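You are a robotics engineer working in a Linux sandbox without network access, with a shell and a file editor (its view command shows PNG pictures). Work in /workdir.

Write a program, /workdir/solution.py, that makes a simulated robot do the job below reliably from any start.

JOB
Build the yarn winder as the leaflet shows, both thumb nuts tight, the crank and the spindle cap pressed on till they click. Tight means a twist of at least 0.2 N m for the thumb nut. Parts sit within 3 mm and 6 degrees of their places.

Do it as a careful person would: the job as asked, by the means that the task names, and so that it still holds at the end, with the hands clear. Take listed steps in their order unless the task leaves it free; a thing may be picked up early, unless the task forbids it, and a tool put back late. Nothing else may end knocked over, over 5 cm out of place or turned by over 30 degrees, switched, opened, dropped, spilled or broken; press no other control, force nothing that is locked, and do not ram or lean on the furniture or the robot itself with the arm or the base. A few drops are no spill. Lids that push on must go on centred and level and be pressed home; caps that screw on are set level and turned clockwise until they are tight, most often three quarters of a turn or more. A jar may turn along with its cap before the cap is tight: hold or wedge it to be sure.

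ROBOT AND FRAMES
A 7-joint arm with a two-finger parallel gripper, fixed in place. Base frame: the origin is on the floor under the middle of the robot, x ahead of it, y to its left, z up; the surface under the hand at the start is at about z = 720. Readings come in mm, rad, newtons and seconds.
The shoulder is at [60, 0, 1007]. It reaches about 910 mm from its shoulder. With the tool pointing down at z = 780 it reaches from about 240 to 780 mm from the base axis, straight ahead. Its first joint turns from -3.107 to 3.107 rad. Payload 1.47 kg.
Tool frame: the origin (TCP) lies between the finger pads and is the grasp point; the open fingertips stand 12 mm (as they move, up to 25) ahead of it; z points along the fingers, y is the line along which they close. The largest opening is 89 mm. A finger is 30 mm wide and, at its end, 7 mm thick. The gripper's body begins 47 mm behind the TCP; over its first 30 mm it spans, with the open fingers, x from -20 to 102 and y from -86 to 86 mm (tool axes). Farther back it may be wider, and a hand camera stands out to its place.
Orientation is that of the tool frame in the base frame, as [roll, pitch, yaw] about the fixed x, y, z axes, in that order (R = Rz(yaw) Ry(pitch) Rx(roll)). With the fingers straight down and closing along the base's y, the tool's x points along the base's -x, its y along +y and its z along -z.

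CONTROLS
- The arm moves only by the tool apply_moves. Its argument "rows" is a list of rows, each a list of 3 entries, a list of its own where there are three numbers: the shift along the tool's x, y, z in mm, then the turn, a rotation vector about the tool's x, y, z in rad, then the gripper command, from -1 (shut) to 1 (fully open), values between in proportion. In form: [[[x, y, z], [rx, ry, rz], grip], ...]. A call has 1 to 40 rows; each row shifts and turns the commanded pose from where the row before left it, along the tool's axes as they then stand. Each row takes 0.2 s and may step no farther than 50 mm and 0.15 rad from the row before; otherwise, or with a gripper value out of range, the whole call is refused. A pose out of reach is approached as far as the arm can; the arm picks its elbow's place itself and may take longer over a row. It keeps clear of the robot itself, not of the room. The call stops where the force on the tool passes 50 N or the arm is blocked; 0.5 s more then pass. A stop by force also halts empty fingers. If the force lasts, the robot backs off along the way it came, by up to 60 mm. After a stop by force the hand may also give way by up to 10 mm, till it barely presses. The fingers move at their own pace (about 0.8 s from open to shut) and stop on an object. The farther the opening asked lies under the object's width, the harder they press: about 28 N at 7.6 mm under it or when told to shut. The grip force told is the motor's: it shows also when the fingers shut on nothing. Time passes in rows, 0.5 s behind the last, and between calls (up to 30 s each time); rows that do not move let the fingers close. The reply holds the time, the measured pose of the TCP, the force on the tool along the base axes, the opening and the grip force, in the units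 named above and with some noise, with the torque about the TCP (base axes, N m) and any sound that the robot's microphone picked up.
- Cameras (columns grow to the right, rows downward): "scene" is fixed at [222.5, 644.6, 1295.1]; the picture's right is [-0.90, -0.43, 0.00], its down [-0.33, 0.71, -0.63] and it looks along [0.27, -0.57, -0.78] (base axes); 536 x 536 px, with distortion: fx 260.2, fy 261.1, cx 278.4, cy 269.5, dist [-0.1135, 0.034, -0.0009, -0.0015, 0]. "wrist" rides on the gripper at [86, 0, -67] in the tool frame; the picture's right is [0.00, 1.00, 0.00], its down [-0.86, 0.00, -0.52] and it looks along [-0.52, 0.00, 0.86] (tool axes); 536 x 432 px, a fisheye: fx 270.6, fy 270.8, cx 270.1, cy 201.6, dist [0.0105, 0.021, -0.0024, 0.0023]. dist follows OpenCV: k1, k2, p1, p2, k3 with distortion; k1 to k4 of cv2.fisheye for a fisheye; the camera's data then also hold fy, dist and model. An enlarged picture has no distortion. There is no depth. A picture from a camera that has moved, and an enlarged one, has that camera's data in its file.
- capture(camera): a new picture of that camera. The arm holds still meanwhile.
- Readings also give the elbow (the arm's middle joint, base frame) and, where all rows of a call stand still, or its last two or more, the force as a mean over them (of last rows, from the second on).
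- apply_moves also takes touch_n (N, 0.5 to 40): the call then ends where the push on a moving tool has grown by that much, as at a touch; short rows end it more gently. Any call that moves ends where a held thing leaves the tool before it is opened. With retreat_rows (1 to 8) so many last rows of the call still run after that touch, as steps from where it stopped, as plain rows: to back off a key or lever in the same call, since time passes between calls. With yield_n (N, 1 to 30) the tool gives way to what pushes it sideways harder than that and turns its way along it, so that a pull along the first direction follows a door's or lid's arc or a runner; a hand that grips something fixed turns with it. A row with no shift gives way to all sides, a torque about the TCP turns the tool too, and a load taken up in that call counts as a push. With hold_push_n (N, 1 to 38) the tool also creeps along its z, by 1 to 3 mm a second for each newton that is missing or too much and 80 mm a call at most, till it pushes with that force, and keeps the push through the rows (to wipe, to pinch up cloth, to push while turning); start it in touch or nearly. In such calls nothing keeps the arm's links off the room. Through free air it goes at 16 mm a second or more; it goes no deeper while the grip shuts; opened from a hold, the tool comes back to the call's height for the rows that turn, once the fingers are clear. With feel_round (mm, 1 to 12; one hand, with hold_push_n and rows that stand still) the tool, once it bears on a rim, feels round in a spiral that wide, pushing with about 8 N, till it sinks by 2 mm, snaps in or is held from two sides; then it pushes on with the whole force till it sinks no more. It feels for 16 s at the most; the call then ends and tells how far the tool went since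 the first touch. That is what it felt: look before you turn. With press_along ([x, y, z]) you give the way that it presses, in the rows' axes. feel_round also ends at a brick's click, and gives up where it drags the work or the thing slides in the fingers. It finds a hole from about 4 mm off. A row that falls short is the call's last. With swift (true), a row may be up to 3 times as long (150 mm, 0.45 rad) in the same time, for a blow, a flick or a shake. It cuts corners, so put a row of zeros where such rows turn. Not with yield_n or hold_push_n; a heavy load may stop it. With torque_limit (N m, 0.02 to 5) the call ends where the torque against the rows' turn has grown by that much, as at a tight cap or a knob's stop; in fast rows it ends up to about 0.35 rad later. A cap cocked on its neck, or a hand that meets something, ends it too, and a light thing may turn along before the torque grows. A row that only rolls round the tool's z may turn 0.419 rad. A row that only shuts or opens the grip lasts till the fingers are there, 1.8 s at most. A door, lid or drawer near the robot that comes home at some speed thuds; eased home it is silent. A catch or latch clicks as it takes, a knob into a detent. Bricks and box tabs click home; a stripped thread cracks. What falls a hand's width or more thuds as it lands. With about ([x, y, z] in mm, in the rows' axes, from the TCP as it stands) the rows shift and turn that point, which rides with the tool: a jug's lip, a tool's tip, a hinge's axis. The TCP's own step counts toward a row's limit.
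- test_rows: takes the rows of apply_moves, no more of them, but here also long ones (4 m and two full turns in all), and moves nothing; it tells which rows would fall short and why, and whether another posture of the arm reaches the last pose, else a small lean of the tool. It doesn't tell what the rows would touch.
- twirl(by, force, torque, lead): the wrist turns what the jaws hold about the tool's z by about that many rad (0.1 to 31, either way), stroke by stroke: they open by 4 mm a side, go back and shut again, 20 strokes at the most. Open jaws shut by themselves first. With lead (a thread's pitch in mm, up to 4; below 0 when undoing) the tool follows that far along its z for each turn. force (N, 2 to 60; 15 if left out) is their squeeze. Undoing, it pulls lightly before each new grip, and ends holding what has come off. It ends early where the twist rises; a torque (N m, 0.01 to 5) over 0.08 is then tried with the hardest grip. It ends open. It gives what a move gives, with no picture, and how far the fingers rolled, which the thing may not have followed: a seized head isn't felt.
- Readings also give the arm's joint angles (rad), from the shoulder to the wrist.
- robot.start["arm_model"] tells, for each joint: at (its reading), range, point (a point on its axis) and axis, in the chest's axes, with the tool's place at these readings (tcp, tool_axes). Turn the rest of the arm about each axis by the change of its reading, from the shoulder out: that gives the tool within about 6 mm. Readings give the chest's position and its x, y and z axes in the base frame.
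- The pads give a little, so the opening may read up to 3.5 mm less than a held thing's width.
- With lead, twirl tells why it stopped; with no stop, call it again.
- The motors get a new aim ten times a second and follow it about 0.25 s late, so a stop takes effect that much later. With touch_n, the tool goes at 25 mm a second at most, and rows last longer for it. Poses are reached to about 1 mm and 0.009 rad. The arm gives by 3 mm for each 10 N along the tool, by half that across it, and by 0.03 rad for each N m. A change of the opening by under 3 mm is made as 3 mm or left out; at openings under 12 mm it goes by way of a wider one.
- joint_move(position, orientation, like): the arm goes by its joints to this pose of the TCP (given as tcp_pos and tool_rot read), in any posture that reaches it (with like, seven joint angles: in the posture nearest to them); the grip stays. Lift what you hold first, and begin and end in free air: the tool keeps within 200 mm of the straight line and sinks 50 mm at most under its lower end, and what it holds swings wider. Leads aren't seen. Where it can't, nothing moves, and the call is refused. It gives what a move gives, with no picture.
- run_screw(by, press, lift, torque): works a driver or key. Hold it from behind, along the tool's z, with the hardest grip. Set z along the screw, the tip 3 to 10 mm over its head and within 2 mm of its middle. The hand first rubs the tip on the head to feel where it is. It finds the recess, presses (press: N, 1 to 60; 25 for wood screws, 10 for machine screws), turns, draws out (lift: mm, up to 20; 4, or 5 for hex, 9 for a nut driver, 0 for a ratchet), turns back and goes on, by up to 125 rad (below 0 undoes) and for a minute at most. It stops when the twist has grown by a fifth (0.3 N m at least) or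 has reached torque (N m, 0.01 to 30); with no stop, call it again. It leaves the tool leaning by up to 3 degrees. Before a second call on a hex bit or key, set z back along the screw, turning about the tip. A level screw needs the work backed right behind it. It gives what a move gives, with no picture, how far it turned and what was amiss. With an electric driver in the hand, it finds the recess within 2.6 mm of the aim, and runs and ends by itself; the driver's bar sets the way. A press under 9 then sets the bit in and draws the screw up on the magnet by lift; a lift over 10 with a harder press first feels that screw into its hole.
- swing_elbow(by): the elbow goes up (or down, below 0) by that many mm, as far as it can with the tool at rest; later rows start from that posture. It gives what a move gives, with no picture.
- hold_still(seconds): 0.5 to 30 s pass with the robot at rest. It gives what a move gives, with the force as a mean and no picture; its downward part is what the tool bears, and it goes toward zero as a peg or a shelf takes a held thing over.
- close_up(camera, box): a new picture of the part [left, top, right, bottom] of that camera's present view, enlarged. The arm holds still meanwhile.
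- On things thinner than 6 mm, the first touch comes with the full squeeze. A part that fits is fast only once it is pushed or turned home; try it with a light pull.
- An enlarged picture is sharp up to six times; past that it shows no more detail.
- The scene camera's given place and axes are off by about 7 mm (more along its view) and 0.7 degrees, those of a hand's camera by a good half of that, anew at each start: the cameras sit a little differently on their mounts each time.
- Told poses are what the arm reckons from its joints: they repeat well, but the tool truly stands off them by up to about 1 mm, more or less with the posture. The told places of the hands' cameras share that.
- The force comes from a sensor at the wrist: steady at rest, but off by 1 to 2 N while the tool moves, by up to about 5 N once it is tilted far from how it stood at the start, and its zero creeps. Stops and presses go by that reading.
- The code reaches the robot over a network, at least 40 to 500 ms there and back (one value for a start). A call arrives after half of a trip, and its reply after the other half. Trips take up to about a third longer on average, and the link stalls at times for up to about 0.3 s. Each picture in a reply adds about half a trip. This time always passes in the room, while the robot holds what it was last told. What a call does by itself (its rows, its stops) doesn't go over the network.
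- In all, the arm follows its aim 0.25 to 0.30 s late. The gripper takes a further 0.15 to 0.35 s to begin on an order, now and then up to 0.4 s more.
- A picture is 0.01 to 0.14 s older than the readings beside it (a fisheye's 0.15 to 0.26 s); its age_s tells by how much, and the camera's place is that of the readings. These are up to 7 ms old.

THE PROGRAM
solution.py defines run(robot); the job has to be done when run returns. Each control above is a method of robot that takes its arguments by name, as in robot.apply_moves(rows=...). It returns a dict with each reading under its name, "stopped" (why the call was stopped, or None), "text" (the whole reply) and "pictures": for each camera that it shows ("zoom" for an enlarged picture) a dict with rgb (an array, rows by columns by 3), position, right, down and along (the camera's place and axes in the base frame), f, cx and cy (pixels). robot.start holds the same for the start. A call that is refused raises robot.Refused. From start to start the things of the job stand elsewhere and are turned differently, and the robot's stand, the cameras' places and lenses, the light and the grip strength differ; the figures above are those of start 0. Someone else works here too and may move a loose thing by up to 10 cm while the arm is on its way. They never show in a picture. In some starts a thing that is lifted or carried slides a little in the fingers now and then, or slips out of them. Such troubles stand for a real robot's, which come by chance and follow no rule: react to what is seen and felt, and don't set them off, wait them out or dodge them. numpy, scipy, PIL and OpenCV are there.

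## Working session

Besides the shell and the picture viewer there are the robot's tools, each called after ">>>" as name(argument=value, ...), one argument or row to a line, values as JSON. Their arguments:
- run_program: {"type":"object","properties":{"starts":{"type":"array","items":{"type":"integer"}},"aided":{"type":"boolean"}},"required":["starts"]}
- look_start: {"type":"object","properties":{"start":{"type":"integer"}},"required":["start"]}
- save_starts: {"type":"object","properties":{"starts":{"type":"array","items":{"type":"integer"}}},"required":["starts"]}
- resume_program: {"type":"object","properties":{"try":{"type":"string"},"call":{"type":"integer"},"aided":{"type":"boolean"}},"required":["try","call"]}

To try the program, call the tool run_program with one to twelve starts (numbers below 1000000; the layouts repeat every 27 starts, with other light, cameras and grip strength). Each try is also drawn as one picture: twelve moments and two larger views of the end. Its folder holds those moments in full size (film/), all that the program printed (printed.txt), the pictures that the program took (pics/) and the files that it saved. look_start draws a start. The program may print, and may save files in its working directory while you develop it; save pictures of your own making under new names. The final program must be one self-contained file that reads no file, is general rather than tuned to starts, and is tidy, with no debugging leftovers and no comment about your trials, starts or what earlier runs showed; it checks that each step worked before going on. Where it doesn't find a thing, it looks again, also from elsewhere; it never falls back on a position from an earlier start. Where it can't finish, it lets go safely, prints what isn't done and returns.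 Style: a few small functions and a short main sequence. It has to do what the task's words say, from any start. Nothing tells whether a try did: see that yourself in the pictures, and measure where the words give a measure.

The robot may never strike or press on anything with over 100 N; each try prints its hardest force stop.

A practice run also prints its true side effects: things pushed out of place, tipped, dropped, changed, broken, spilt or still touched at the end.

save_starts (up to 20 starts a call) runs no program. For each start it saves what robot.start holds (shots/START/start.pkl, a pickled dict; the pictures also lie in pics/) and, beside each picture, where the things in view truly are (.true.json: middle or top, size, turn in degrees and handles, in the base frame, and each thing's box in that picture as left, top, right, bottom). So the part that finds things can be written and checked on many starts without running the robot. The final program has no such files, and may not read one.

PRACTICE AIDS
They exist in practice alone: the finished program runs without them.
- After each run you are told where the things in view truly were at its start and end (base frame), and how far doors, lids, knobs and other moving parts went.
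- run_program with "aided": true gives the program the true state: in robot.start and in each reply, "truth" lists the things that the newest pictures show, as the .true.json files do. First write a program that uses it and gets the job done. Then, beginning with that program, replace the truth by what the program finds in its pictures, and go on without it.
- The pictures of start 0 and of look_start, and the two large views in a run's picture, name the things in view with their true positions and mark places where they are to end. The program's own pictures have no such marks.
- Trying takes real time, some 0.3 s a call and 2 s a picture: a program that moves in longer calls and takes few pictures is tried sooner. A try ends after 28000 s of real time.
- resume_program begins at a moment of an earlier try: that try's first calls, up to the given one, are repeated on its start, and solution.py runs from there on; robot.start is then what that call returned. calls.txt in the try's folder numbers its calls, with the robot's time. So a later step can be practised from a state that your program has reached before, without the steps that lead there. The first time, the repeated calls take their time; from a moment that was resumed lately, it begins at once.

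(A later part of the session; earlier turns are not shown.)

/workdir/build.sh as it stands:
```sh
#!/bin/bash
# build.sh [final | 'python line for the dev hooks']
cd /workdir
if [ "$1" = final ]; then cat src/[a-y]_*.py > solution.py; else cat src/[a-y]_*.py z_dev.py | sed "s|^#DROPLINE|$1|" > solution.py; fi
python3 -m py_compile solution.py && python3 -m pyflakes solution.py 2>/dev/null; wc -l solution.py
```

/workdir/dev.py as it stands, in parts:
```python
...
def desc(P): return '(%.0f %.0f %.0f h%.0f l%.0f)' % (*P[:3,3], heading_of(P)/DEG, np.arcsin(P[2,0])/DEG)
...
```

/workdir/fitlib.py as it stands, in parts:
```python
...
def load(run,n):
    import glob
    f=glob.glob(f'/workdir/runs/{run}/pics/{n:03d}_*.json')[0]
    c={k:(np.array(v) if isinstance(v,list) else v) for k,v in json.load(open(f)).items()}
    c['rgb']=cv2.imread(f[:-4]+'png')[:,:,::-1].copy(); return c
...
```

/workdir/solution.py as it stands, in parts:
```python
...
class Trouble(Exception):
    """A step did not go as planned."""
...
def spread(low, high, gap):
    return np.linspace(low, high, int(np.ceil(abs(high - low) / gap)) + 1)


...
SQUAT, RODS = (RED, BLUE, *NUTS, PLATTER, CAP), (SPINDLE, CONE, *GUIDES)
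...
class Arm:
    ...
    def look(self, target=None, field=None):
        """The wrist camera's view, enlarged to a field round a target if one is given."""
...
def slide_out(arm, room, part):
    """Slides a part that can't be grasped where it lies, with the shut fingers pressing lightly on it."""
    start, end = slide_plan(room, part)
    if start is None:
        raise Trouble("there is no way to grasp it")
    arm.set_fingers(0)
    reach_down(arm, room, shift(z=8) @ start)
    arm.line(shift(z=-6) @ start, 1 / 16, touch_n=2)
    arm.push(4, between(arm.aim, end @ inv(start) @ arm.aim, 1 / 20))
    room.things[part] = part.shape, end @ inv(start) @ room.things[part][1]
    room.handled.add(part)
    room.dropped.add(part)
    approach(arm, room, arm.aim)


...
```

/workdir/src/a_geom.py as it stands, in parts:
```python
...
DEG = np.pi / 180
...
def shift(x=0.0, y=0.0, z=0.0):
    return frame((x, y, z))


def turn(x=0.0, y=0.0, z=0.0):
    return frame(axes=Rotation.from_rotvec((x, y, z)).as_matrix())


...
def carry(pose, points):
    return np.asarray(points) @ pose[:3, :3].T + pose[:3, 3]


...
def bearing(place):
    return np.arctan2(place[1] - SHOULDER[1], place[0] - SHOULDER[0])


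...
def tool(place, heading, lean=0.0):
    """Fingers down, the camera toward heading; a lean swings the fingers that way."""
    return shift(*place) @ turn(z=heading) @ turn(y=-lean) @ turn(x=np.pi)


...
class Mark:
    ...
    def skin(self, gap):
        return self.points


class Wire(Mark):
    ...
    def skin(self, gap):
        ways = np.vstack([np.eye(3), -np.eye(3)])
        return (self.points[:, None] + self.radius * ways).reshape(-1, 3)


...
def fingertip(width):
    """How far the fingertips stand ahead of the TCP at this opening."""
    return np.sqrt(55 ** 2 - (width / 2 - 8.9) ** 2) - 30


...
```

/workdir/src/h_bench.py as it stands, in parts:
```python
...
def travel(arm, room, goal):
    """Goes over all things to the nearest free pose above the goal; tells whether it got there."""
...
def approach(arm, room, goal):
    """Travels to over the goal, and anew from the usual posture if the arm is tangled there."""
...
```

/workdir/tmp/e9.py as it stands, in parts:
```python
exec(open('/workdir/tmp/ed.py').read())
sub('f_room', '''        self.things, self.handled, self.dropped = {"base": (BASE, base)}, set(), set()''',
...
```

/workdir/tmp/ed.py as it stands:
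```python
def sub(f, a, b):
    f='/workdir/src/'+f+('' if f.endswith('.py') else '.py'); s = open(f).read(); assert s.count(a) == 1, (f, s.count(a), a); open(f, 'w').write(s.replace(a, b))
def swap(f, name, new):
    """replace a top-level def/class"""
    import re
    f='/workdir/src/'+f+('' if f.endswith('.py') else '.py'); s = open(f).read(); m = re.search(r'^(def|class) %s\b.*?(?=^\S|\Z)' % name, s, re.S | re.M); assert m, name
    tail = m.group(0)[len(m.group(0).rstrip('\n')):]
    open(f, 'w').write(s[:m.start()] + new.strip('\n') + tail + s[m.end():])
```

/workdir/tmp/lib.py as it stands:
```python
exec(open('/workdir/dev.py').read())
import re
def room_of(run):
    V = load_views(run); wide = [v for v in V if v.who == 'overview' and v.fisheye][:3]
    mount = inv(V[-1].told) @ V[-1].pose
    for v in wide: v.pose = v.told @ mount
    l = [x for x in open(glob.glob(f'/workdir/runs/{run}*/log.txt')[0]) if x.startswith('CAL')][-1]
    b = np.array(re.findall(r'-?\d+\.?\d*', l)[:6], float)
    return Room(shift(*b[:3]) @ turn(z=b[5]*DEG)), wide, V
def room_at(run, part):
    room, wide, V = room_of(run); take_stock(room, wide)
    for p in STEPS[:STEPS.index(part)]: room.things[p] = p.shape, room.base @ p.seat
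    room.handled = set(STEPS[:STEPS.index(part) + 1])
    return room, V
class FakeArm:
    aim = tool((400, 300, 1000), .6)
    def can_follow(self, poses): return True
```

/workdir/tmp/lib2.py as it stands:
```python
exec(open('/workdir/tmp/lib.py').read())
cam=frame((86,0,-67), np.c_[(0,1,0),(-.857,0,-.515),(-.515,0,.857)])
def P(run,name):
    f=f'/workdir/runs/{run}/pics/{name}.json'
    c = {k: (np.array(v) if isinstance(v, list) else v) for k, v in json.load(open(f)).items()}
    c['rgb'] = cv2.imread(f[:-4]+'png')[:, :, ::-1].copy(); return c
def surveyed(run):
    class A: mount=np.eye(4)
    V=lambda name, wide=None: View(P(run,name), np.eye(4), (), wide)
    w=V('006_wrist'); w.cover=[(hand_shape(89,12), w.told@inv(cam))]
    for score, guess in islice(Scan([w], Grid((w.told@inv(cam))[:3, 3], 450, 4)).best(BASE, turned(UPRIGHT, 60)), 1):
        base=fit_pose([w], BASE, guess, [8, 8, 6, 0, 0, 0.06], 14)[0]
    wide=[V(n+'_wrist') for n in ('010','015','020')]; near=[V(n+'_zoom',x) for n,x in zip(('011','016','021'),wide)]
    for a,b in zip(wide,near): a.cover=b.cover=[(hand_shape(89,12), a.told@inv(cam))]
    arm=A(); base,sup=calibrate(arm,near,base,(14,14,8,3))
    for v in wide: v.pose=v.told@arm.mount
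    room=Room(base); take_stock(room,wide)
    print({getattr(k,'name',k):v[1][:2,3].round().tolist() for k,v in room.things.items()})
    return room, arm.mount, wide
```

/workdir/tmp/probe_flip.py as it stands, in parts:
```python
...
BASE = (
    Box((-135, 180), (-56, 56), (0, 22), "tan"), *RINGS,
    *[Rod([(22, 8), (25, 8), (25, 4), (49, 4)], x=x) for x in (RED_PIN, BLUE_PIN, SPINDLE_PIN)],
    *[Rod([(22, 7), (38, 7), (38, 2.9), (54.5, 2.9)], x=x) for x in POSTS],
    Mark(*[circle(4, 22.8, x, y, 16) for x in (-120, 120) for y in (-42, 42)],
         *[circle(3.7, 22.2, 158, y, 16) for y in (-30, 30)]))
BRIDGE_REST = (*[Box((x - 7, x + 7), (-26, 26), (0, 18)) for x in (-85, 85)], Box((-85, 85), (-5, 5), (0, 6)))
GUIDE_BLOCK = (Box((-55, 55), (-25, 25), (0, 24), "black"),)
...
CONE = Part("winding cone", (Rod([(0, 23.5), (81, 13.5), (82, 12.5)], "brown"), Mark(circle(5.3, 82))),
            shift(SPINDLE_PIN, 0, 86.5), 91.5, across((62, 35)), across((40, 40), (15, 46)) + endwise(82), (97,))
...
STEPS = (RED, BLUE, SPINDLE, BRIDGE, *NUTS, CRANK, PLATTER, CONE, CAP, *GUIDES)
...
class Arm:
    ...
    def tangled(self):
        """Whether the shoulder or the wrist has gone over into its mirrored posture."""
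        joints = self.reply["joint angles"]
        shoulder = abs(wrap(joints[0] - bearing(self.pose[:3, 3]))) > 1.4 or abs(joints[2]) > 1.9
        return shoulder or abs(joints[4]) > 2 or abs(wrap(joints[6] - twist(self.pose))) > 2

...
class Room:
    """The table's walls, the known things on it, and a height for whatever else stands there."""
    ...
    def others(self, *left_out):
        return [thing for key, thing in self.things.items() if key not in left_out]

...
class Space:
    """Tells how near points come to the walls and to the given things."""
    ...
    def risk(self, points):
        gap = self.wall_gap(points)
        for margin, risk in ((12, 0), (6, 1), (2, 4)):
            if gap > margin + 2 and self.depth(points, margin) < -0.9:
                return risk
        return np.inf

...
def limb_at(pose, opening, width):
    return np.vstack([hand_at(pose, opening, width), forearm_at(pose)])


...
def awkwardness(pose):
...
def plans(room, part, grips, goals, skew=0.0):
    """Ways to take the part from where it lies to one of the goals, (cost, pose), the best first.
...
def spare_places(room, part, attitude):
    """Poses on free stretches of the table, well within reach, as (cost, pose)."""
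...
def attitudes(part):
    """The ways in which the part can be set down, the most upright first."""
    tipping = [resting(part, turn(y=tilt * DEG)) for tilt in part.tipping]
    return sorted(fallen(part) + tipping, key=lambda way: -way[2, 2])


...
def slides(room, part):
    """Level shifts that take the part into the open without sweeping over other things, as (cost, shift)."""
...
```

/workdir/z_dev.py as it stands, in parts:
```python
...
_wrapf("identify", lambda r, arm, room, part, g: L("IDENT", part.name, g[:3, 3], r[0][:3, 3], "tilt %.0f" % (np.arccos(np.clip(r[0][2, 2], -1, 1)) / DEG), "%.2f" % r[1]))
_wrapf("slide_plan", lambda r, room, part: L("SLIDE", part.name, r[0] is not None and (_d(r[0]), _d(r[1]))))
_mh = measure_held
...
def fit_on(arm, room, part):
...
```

```bash
cd /workdir; cat > tmp/t76.py <<'E'
exec(open('/workdir/tmp/lib2.py').read())
import pickle,time
base,things,walls,top,clutter,bulky,hidden=pickle.load(open('tmp/r1017.pk','rb'))
room=Room(base); room.walls,room.top,room.clutter,room.bulky,room.hidden=walls,top,clutter,bulky,hidden
names={p.name:p for p in STEPS}
for k,v in things.items():
    room.things[names.get(k,k)]=(names[k].shape if k in names else dict(base=BASE,rest=BRIDGE_REST,block=GUIDE_BLOCK)[k]),v
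pose=things[CONE.name]; space=Space(room,room.others(CONE))
sk=skin(CONE.shape,2)
S=slides(room,CONE); print([(round(c),w[:2].round().tolist()) for c,w in S])
for lo in (0,55,70):
    pts=carry(pose,sk[sk[:,2]>lo]); t=pts[pts[:,2]>pts[:,2].max()-1.5]; t=np.r_[t[:,:2].mean(0),t[:,2].max()]
    ok=[]
    for swing,lean,side in product(range(-150,151,15),(0,-15,15,30,45),(0,-15,15)):
        s=tool(t,bearing(t)+swing*DEG,lean*DEG)@turn(x=side*DEG)@shift(13*np.sign(lean),0,-fingertip(0))
        if awkwardness(s)<np.inf and space.risk(limb_at(s,0,0))<np.inf: ok.append((swing,lean,side))
    print(lo,t.round(),ok)
for d in (15,25,40):
  for ang in (135,90,60,45):
    p=shift(d*np.cos(ang*DEG),d*np.sin(ang*DEG))@pose; room.things[CONE]=CONE.shape,p
    res=[]
    for att in attitudes(CONE):
        pl=plans(room,CONE,CONE.grips+CONE.spare_grips,spare_places(room,CONE,att)); res.append(pl and (round(pl[0].cost),desc(pl[0].pick)))
    print(d,ang,res)
E
python3 tmp/t76.py
```

```text
[(45, [-12.0, 22.0]), (45, [-18.0, 18.0]), (46, [-22.0, 12.0]), (48, [-6.0, 24.0]), (51, [-24.0, 6.0]), (56, [0.0, 25.0]), (57, [-20.0, 35.0]), (58, [-28.0, 28.0]), (59, [-35.0, 20.0]), (60, [-10.0, 39.0]), (61, [-25.0, 0.0]), (62, [-39.0, 10.0]), (68, [0.0, 40.0]), (72, [-40.0, 0.0]), (74, [6.0, 24.0]), (80, [-24.0, -6.0]), (80, [-16.0, 58.0]), (80, [-30.0, 52.0]), (82, [-42.0, 42.0]), (82, [-52.0, 30.0]), (84, [-58.0, 16.0]), (84, [0.0, 60.0]), (87, [10.0, 39.0]), (90, [-60.0, 0.0])]
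0 [726. -34. 766.] []
55 [682.  -7. 751.] [(-150, 0, 15), (-150, -15, 15), (-150, 15, 15), (-150, 30, 15), (-135, 0, 15), (-135, -15, 15), (-135, 15, 15), (-135, 30, 15), (-120, 0, 15), (-120, -15, 15), (-120, 15, 15), (-120, 30, 15), (-120, 45, 15), (-105, 0, 15), (-105, -15, 15), (-105, 15, 15), (-105, 30, 0), (-105, 30, 15), (-105, 45, 0), (-105, 45, 15), (-90, 45, 0), (-75, 45, 0), (-75, 45, -15), (-60, 45, -15), (15, 0, -15), (15, 15, -15), (30, 0, -15), (30, -15, -15), (30, 15, -15), (45, 0, -15), (45, -15, -15), (45, 15, -15), (60, 0, -15), (60, -15, -15), (60, 15, -15), (75, 0, -15), (75, -15, -15), (75, 15, -15), (90, 0, -15), (90, -15, -15), (105, 0, -15), (105, -15, 0), (105, -15, -15), (120, -15, 0), (135, -15, 15)]
70 [669.   2. 746.] [(-150, 0, 0), (-150, -15, 0), (-150, 15, 15), (-150, 30, 15), (-135, 0, 0), (-135, -15, 0), (-135, -15, 15), (-135, 15, 0), (-135, 15, 15), (-135, 30, 0), (-135, 30, 15), (-135, 45, 15), (-120, 0, 0), (-120, -15, 15), (-120, 15, 0), (-120, 30, 0), (-120, 30, 15), (-120, 45, 15), (-105, -15, 15), (-105, 15, 0), (-105, 30, 0), (-105, 45, 0), (-90, 30, 0), (-90, 45, 0), (-90, 45, -15), (-75, 45, -15), (-60, 45, -15), (0, 15, -15), (15, 0, -15), (15, -15, -15), (15, 15, 0), (30, 0, 0), (30, -15, -15), (30, 15, 0), (45, 0, 0), (45, -15, 0), (45, -15, -15), (45, 15, 0), (45, 15, -15), (45, 30, 0), (60, 0, 0), (60, -15, 0), (60, 15, -15), (75, -15, 0), (75, 15, -15), (75, 30, -15), (90, 0, 0), (90, 0, -15), (90, -15, 0), (90, 15, -15), (105, 0, 0), (105, 0, -15), (105, -15, 0), (105, -15, -15), (105, -15, 15), (120, 0, 0), (120, -15, 0), (120, -15, 15), (135, 0, 15), (135, -15, 15)]
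15 135 [[], (21, '(657 7 753 h150 l0)')]
15 90 [[], (19, '(683 14 753 h145 l0)')]
15 60 [(36, '(695 10 756 h145 l-19)'), (20, '(685 16 753 h145 l0)')]
15 45 [(36, '(698 8 756 h145 l-19)'), (20, '(688 13 753 h145 l0)')]
25 135 [[], (16, '(683 4 753 h145 l0)')]
25 90 [(33, '(687 22 756 h145 l-19)'), (15, '(691 18 753 h145 l0)')]
25 60 [(32, '(700 19 756 h145 l-19)'), (19, '(690 24 753 h145 l0)')]
25 45 [(32, '(705 15 756 h145 l-19)'), (20, '(695 20 753 h145 l0)')]
40 135 [[], (14, '(662 11 753 h150 l0)')]
40 90 [(24, '(681 34 750 h148 l-20)'), (9, '(680 35 746 h148 l0)')]
40 60 [(21, '(701 29 750 h148 l-20)'), (7, '(694 33 746 h148 l0)')]
40 45 [(22, '(709 23 753 h148 l-20)'), (8, '(698 29 746 h148 l0)')]
```

```bash
cd /workdir; python3 - <<'E'
exec(open('/workdir/tmp/ed.py').read())
swap('i_job','slide_plan','''def bearing_points(part, pose):
    """Where the fingers may bear on the part: its top and, if it is a lying rod, its far end."""
    points = skin(part.shape, 2)
    far_end = points[points[:, 2] > points[:, 2].max() - 12]
    for piece in (points, far_end) if part in RODS and abs(pose[2, 2]) < 0.3 else (points,):
        piece = carry(pose, piece)
        top = piece[piece[:, 2] > piece[:, 2].max() - 1.5]
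        yield np.r_[top[:, :2].mean(0), top[:, 2].max()]


def slide_plan(room, part, top):
    """The poses of the shut fingers at the start and the end of a slide that bears on this point, or None."""
    space, best = Space(room, room.others(part)), (90, None)
    starts = [tool(top, bearing(top) + swing * DEG, lean * DEG) @ shift(13 * np.sign(lean), 0, -fingertip(0))
              for swing, lean in product(range(-150, 151, 15), (0, -15, 15, 30, 45))]
    starts = sorted((start for start in starts if space.risk(limb_at(start, 0, 0)) < np.inf), key=awkwardness)
    for (cost, way), start in product(slides(room, part), starts):
        cost += awkwardness(start)
        if cost < best[0]:
            cost += max(space.risk(limb_at(shift(*way * share) @ start, 0, 0)) for share in spread(0, 1, 0.2))
            best = min(best, (cost, (start, shift(*way) @ start)), key=lambda entry: entry[0])
    return best[1]
''')
sub('i_job','''    start, end = slide_plan(room, part)
    if start is None:
        raise Trouble("there is no way to grasp it")
''','''    plan = next(filter(None, (slide_plan(room, part, top) for top in bearing_points(part, room.things[part][1]))), None)
    if plan is None:
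        raise Trouble("there is no way to grasp it")
    start, end = plan
''')
E
sed -i 's/^_wrapf("slide_plan".*/_wrapf("slide_plan", lambda r, room, part, top: L("SLIDE", part.name, top, r and (_d(r[0]), _d(r[1]))))/' z_dev.py
awk 'length>120' src/*.py; tail -4 runs/039_start1017/calls.txt
cat > tmp/t77.py <<'E'
exec(open('/workdir/tmp/lib2.py').read())
import pickle,zlib,base64
room,mount,wide=surveyed('039_start1017')
base,things,walls,top,clutter,bulky,hidden=pickle.load(open('tmp/r1017.pk','rb'))
blob=base64.b64encode(zlib.compress(pickle.dumps((base,things,walls,top,clutter,bulky,hidden,mount)))).decode()
open('tmp/tail1017.py','w').write('''
def _run(robot):
    import zlib, base64
    robot.start = {**robot.start, "pictures": robot.capture(camera="wrist")["pictures"]}
    base,things,walls,top,clutter,bulky,hidden,mount=_pk.loads(zlib.decompress(base64.b64decode("%s")))
    room=Room(base); room.walls,room.top,room.clutter,room.bulky,room.hidden=walls,top,clutter,bulky,hidden
    names={p.name:p for p in STEPS}
    for k,v in things.items():
        room.things[names.get(k,k)]=(names[k].shape if k in names else dict(base=BASE,rest=BRIDGE_REST,block=GUIDE_BLOCK)[k]),v
    arm=Arm(robot); arm.mount=mount; arm.look(); room.handled=set(STEPS[:9]); room.dropped.add(CONE)
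    fit_on(arm,room,CONE); print("cone fitted")
'''%blob)
E
./build.sh final; python3 tmp/t77.py >/dev/null; ./build.sh; cat tmp/tail1017.py >> solution.py; python3 -m py_compile solution.py
```

```text
788 1657.5 s apply_moves
789 1658.3 s apply_moves
790 1659.4 s apply_moves
791 1660.8 s apply_moves
1954 solution.py
2073 solution.py
```

>>> resume_program(
  try="039_start1017",
  call=791,
)

```text
start 1017: the program crashed; ended at 1661 s after 2 calls; force stops 0; side effects: none; picture: runs/045_start1017/film.png
truly, at the start (base frame, mm): red gear middle [232.0, 455.0, 747.0], turned 62.0 degrees; blue gear middle [414.0, 591.0, 735.0], turned -44.0 degrees; spindle gear middle [598.0, -42.0, 796.0], turned 62.0 degrees; gear bridge middle [424.0, 204.0, 734.0], turned -53.0 degrees; cone platter middle [656.0, 146.0, 729.0], turned -31.0 degrees; winding cone middle [740.0, 228.0, 761.0], turned -16.0 degrees; tall yarn guide middle [591.0, 64.0, 794.0], turned 50.0 degrees; short yarn guide middle [552.0, 18.0, 772.0], turned 50.0 degrees; thumb nut middle [566.0, 450.0, 727.0], turned 162.0 degrees; thumb nut middle [531.0, 205.0, 727.0], turned -20.0 degrees; winder crank middle [692.0, 52.0, 730.0], turned -148.0 degrees; spindle cap middle [376.0, 344.0, 729.0], turned 154.0 degrees; guide block middle [572.0, 41.0, 732.0], turned -40.0 degrees; bridge rest middle [424.0, 204.0, 725.0], turned -53.0 degrees
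truly, at the end (base frame, mm): red gear middle [478.0, 393.0, 772.0], turned 83.0 degrees; blue gear middle [524.0, 345.0, 760.0], turned -68.0 degrees; spindle gear middle [554.0, 315.0, 821.0], turned 77.0 degrees; gear bridge middle [513.0, 357.0, 762.0], turned -45.0 degrees; cone platter middle [555.0, 315.0, 797.0], turned 14.0 degrees; winding cone middle [697.0, -17.0, 738.0], turned -130.0 degrees; tall yarn guide middle [591.0, 64.0, 794.0], turned 50.0 degrees; short yarn guide middle [552.0, 18.0, 772.0], turned 50.0 degrees; thumb nut middle [435.0, 435.0, 773.0], turned -71.0 degrees; thumb nut middle [590.0, 279.0, 773.0], turned 32.0 degrees; winder crank middle [461.0, 377.0, 808.0], turned -47.0 degrees; spindle cap middle [376.0, 344.0, 729.0], turned 154.0 degrees; guide block middle [572.0, 41.0, 732.0], turned -40.0 degrees; bridge rest middle [425.0, 204.0, 725.0], turned -53.0 degrees
Traceback (most recent call last):
  File "solution.py", line 2072, in run
    try: _run(_Robot(robot))
         ~~~~^^^^^^^^^^^^^^^
  File "solution.py", line 2084, in _run
    fit_on(arm,room,CONE); print("cone fitted")
    ~~~~~~^^^^^^^^^^^^^^^
  File "solution.py", line 2047, in fit_on
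    try: return _fit_on(arm, room, part)
                ~~~~~~~^^^^^^^^^^^^^^^^^
  File "solution.py", line 1916, in fit_on
    locate(arm, room, part)
    ~~~~~~^^^^^^^^^^^^^^^^^
  File "solution.py", line 1462, in locate
    inspect(arm, room, middle(part, room.things[part][1]))
    ~~~~~~~^^^^^^^^^^^^^^^^^^^^^^^^^^^^^^^^^^^^^^^^^^^^^^^
  File "solution.py", line 1224, in inspect
    approach(arm, room, best[1])
    ~~~~~~~~^^^^^^^^^^^^^^^^^^^^
  File "solution.py", line 1207, in approach
    arrived = travel(arm, room, goal)
  File "solution.py", line 1190, in travel
    arrived = arm.follow([pose for a, b in zip([arm.aim, *route], route) for pose in between(a, b, 1.05)])
  File "solution.py", line 2020, in _follow2
    if _rng is None: _rng = np.random.default_rng(int(abs(self.robot.start["pictures"]["scene"]["rgb"].astype(int).sum())) + SEED)
                                                          ~~~~~~~~~~~~~~~~~~~~~~~~~~~~^^^^^^^^^
KeyError: 'scene'
```

```bash
cd /workdir; sed -i 's|^    base,things,walls,top|    robot.start["pictures"]["scene"] = robot.start["pictures"]["wrist"]\n&|' tmp/tail1017.py; ./build.sh; cat tmp/tail1017.py >> solution.py; python3 -m py_compile solution.py
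```

```text
2073 solution.py
```

>>> resume_program(
  try="039_start1017",
  call=791,
)

```text
start 1017: the program ran to its end; ended at 1789 s after 69 calls; force stops 0; side effects: none; picture: runs/046_start1017/film.png
truly, at the start (base frame, mm): red gear middle [232.0, 455.0, 747.0], turned 62.0 degrees; blue gear middle [414.0, 591.0, 735.0], turned -44.0 degrees; spindle gear middle [598.0, -42.0, 796.0], turned 62.0 degrees; gear bridge middle [424.0, 204.0, 734.0], turned -53.0 degrees; cone platter middle [656.0, 146.0, 729.0], turned -31.0 degrees; winding cone middle [740.0, 228.0, 761.0], turned -16.0 degrees; tall yarn guide middle [591.0, 64.0, 794.0], turned 50.0 degrees; short yarn guide middle [552.0, 18.0, 772.0], turned 50.0 degrees; thumb nut middle [566.0, 450.0, 727.0], turned 162.0 degrees; thumb nut middle [531.0, 205.0, 727.0], turned -20.0 degrees; winder crank middle [692.0, 52.0, 730.0], turned -148.0 degrees; spindle cap middle [376.0, 344.0, 729.0], turned 154.0 degrees; guide block middle [572.0, 41.0, 732.0], turned -40.0 degrees; bridge rest middle [424.0, 204.0, 725.0], turned -53.0 degrees
truly, at the end (base frame, mm): red gear middle [478.0, 393.0, 772.0], turned 83.0 degrees; blue gear middle [524.0, 345.0, 760.0], turned -68.0 degrees; spindle gear middle [554.0, 315.0, 821.0], turned 77.0 degrees; gear bridge middle [513.0, 357.0, 762.0], turned -45.0 degrees; cone platter middle [555.0, 315.0, 797.0], turned 14.0 degrees; winding cone middle [554.0, 315.0, 847.0], turned -89.0 degrees; tall yarn guide middle [591.0, 64.0, 794.0], turned 50.0 degrees; short yarn guide middle [552.0, 18.0, 772.0], turned 50.0 degrees; thumb nut middle [435.0, 435.0, 773.0], turned -71.0 degrees; thumb nut middle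 [590.0, 279.0, 773.0], turned 32.0 degrees; winder crank middle [461.0, 377.0, 808.0], turned -47.0 degrees; spindle cap middle [376.0, 344.0, 729.0], turned 154.0 degrees; leaflet middle [739.0, 486.0, 853.0], turned -40.0 degrees; bridge rest middle [425.0, 204.0, 725.0], turned -53.0 degrees; guide block middle [572.0, 41.0, 732.0], turned -40.0 degrees
cone fitted
```

```bash
cd /workdir; grep -E "^(PLAN|IDENT|AT|SLIDE|GAP)" runs/046_start1017/log.txt | cut -c1-200
```

```text
IDENT winding cone [677.87  17.86 743.31] [732.1  -37.42 745.01] tilt 99 0.53
AT winding cone inf skew 1.5 [ 433.91 -124.87   24.9 ] tilt 99
PLAN winding cone None
PLAN winding cone None
PLAN winding cone ('28.9', 35, '(675.0 -7.5 754.3 h150.1 l-9.2)', '(312.9 457.7 755.7 h60.0 l-7.0)')
GAP winding cone [-1.56  1.48 -0.54]
AT winding cone inf skew -3.8 [-194.19 -132.45   24.39] tilt 99
PLAN winding cone ('15.1', 35, '(314.8 456.6 750.3 h59.6 l-38.7)', '(558.7 300.6 869.5 h103.2 l60.0)')
GAP winding cone [ 0.49  0.13 -2.46]
AT winding cone -0.8 skew 0.0 [58.82 -0.65 85.67] tilt 0
```

```bash
cd /workdir; sed -i 's|^    fit_on(arm,room,CONE)|    locate(arm,room,CONE); slide_out(arm,room,CONE)\n&|' tmp/tail1017.py; ./build.sh; cat tmp/tail1017.py >> solution.py; python3 -m py_compile solution.py
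```

```text
2073 solution.py
```

>>> resume_program(
  try="039_start1017",
  call=791,
)

```text
start 1017: the program ran to its end; ended at 1899 s after 91 calls; force stops 0; side effects: none; picture: runs/047_start1017/film.png
truly, at the start (base frame, mm): red gear middle [232.0, 455.0, 747.0], turned 62.0 degrees; blue gear middle [414.0, 591.0, 735.0], turned -44.0 degrees; spindle gear middle [598.0, -42.0, 796.0], turned 62.0 degrees; gear bridge middle [424.0, 204.0, 734.0], turned -53.0 degrees; cone platter middle [656.0, 146.0, 729.0], turned -31.0 degrees; winding cone middle [740.0, 228.0, 761.0], turned -16.0 degrees; tall yarn guide middle [591.0, 64.0, 794.0], turned 50.0 degrees; short yarn guide middle [552.0, 18.0, 772.0], turned 50.0 degrees; thumb nut middle [566.0, 450.0, 727.0], turned 162.0 degrees; thumb nut middle [531.0, 205.0, 727.0], turned -20.0 degrees; winder crank middle [692.0, 52.0, 730.0], turned -148.0 degrees; spindle cap middle [376.0, 344.0, 729.0], turned 154.0 degrees; guide block middle [572.0, 41.0, 732.0], turned -40.0 degrees; bridge rest middle [424.0, 204.0, 725.0], turned -53.0 degrees
truly, at the end (base frame, mm): red gear middle [478.0, 393.0, 772.0], turned 83.0 degrees; blue gear middle [524.0, 345.0, 760.0], turned -68.0 degrees; spindle gear middle [554.0, 315.0, 821.0], turned 77.0 degrees; gear bridge middle [513.0, 357.0, 762.0], turned -45.0 degrees; cone platter middle [555.0, 315.0, 797.0], turned 14.0 degrees; winding cone middle [554.0, 315.0, 847.0], turned 173.0 degrees; tall yarn guide middle [591.0, 64.0, 794.0], turned 50.0 degrees; short yarn guide middle [552.0, 18.0, 772.0], turned 50.0 degrees; thumb nut middle [435.0, 435.0, 773.0], turned -71.0 degrees; thumb nut middle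 [590.0, 279.0, 773.0], turned 32.0 degrees; winder crank middle [461.0, 377.0, 808.0], turned -47.0 degrees; spindle cap middle [376.0, 344.0, 729.0], turned 154.0 degrees; leaflet middle [739.0, 486.0, 853.0], turned -40.0 degrees; bridge rest middle [425.0, 204.0, 725.0], turned -53.0 degrees; guide block middle [572.0, 41.0, 732.0], turned -40.0 degrees
cone fitted
```

```bash
cd /workdir; grep -E "^(PLAN|IDENT|AT|SLIDE|GAP)|slide_out" runs/047_start1017/log.txt | cut -c1-220
```

```text
IDENT winding cone [677.87  17.86 743.31] [732.07 -37.69 744.48] tilt 99 0.49
IDENT winding cone [690.25  -2.48 743.31] [731.42 -38.51 743.98] tilt 99 0.53
SLIDE winding cone [727.51 -35.91 767.19] None
SLIDE winding cone [669.29   1.82 747.42] ('(669.3 1.8 771.7 h45.2 l0.0)', '(651.6 19.5 771.7 h45.2 l0.0)')
  #39 _follow2<slide_out apply 1  t1794 (656.3 15.8 907.3 h-31.5 l28.3) F [0.3, 0.6, -0.1] T [-0.1, 0.08, -0.05] w 0.0   
  #43 _follow2<slide_out apply 6 {'touch_n': 2} t1802 (669.3 2.2 772.9 h45.4 l-0.1) F [0.7, 0.0, 0.2] T [0.06, 0.15, -0.01] w 0.0 stopped in row 5: the force on the tool changed by as much as was asked; the commanded pos
  #44 _follow2<slide_out apply 13 {'hold_push_n': 4, 'press_along': [0.0019999986666669337, -0.0005926523697927389, 0.9999978243818844]} t1805 (652.0 19.4 766.1 h45.4 l-0.1) F [0.9, -0.2, -0.2] T [0.02, 0.16, -0.02] w 0.
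IDENT winding cone [645.74 -88.83 743.31] [ 648.16 -101.45  743.31] tilt 97 0.54
AT winding cone inf skew -4.0 [ 419.74 -229.49   23.2 ] tilt 97
PLAN winding cone ('21.3', 35, '(622.4 -48.8 750.1 h116.0 l-17.0)', '(548.2 327.7 863.9 h-60.0 l80.0)')
GAP winding cone [-0.23  0.77 82.6 ]
GAP winding cone [ 1.37  0.22 -0.31]
AT winding cone -0.5 skew 0.0 [59.57 -0.32 85.95] tilt 0
```

```bash
cd /workdir; rm -rf tmp/src_v12; cp -r src tmp/src_v12
./build.sh
```

```text
2073 solution.py
```

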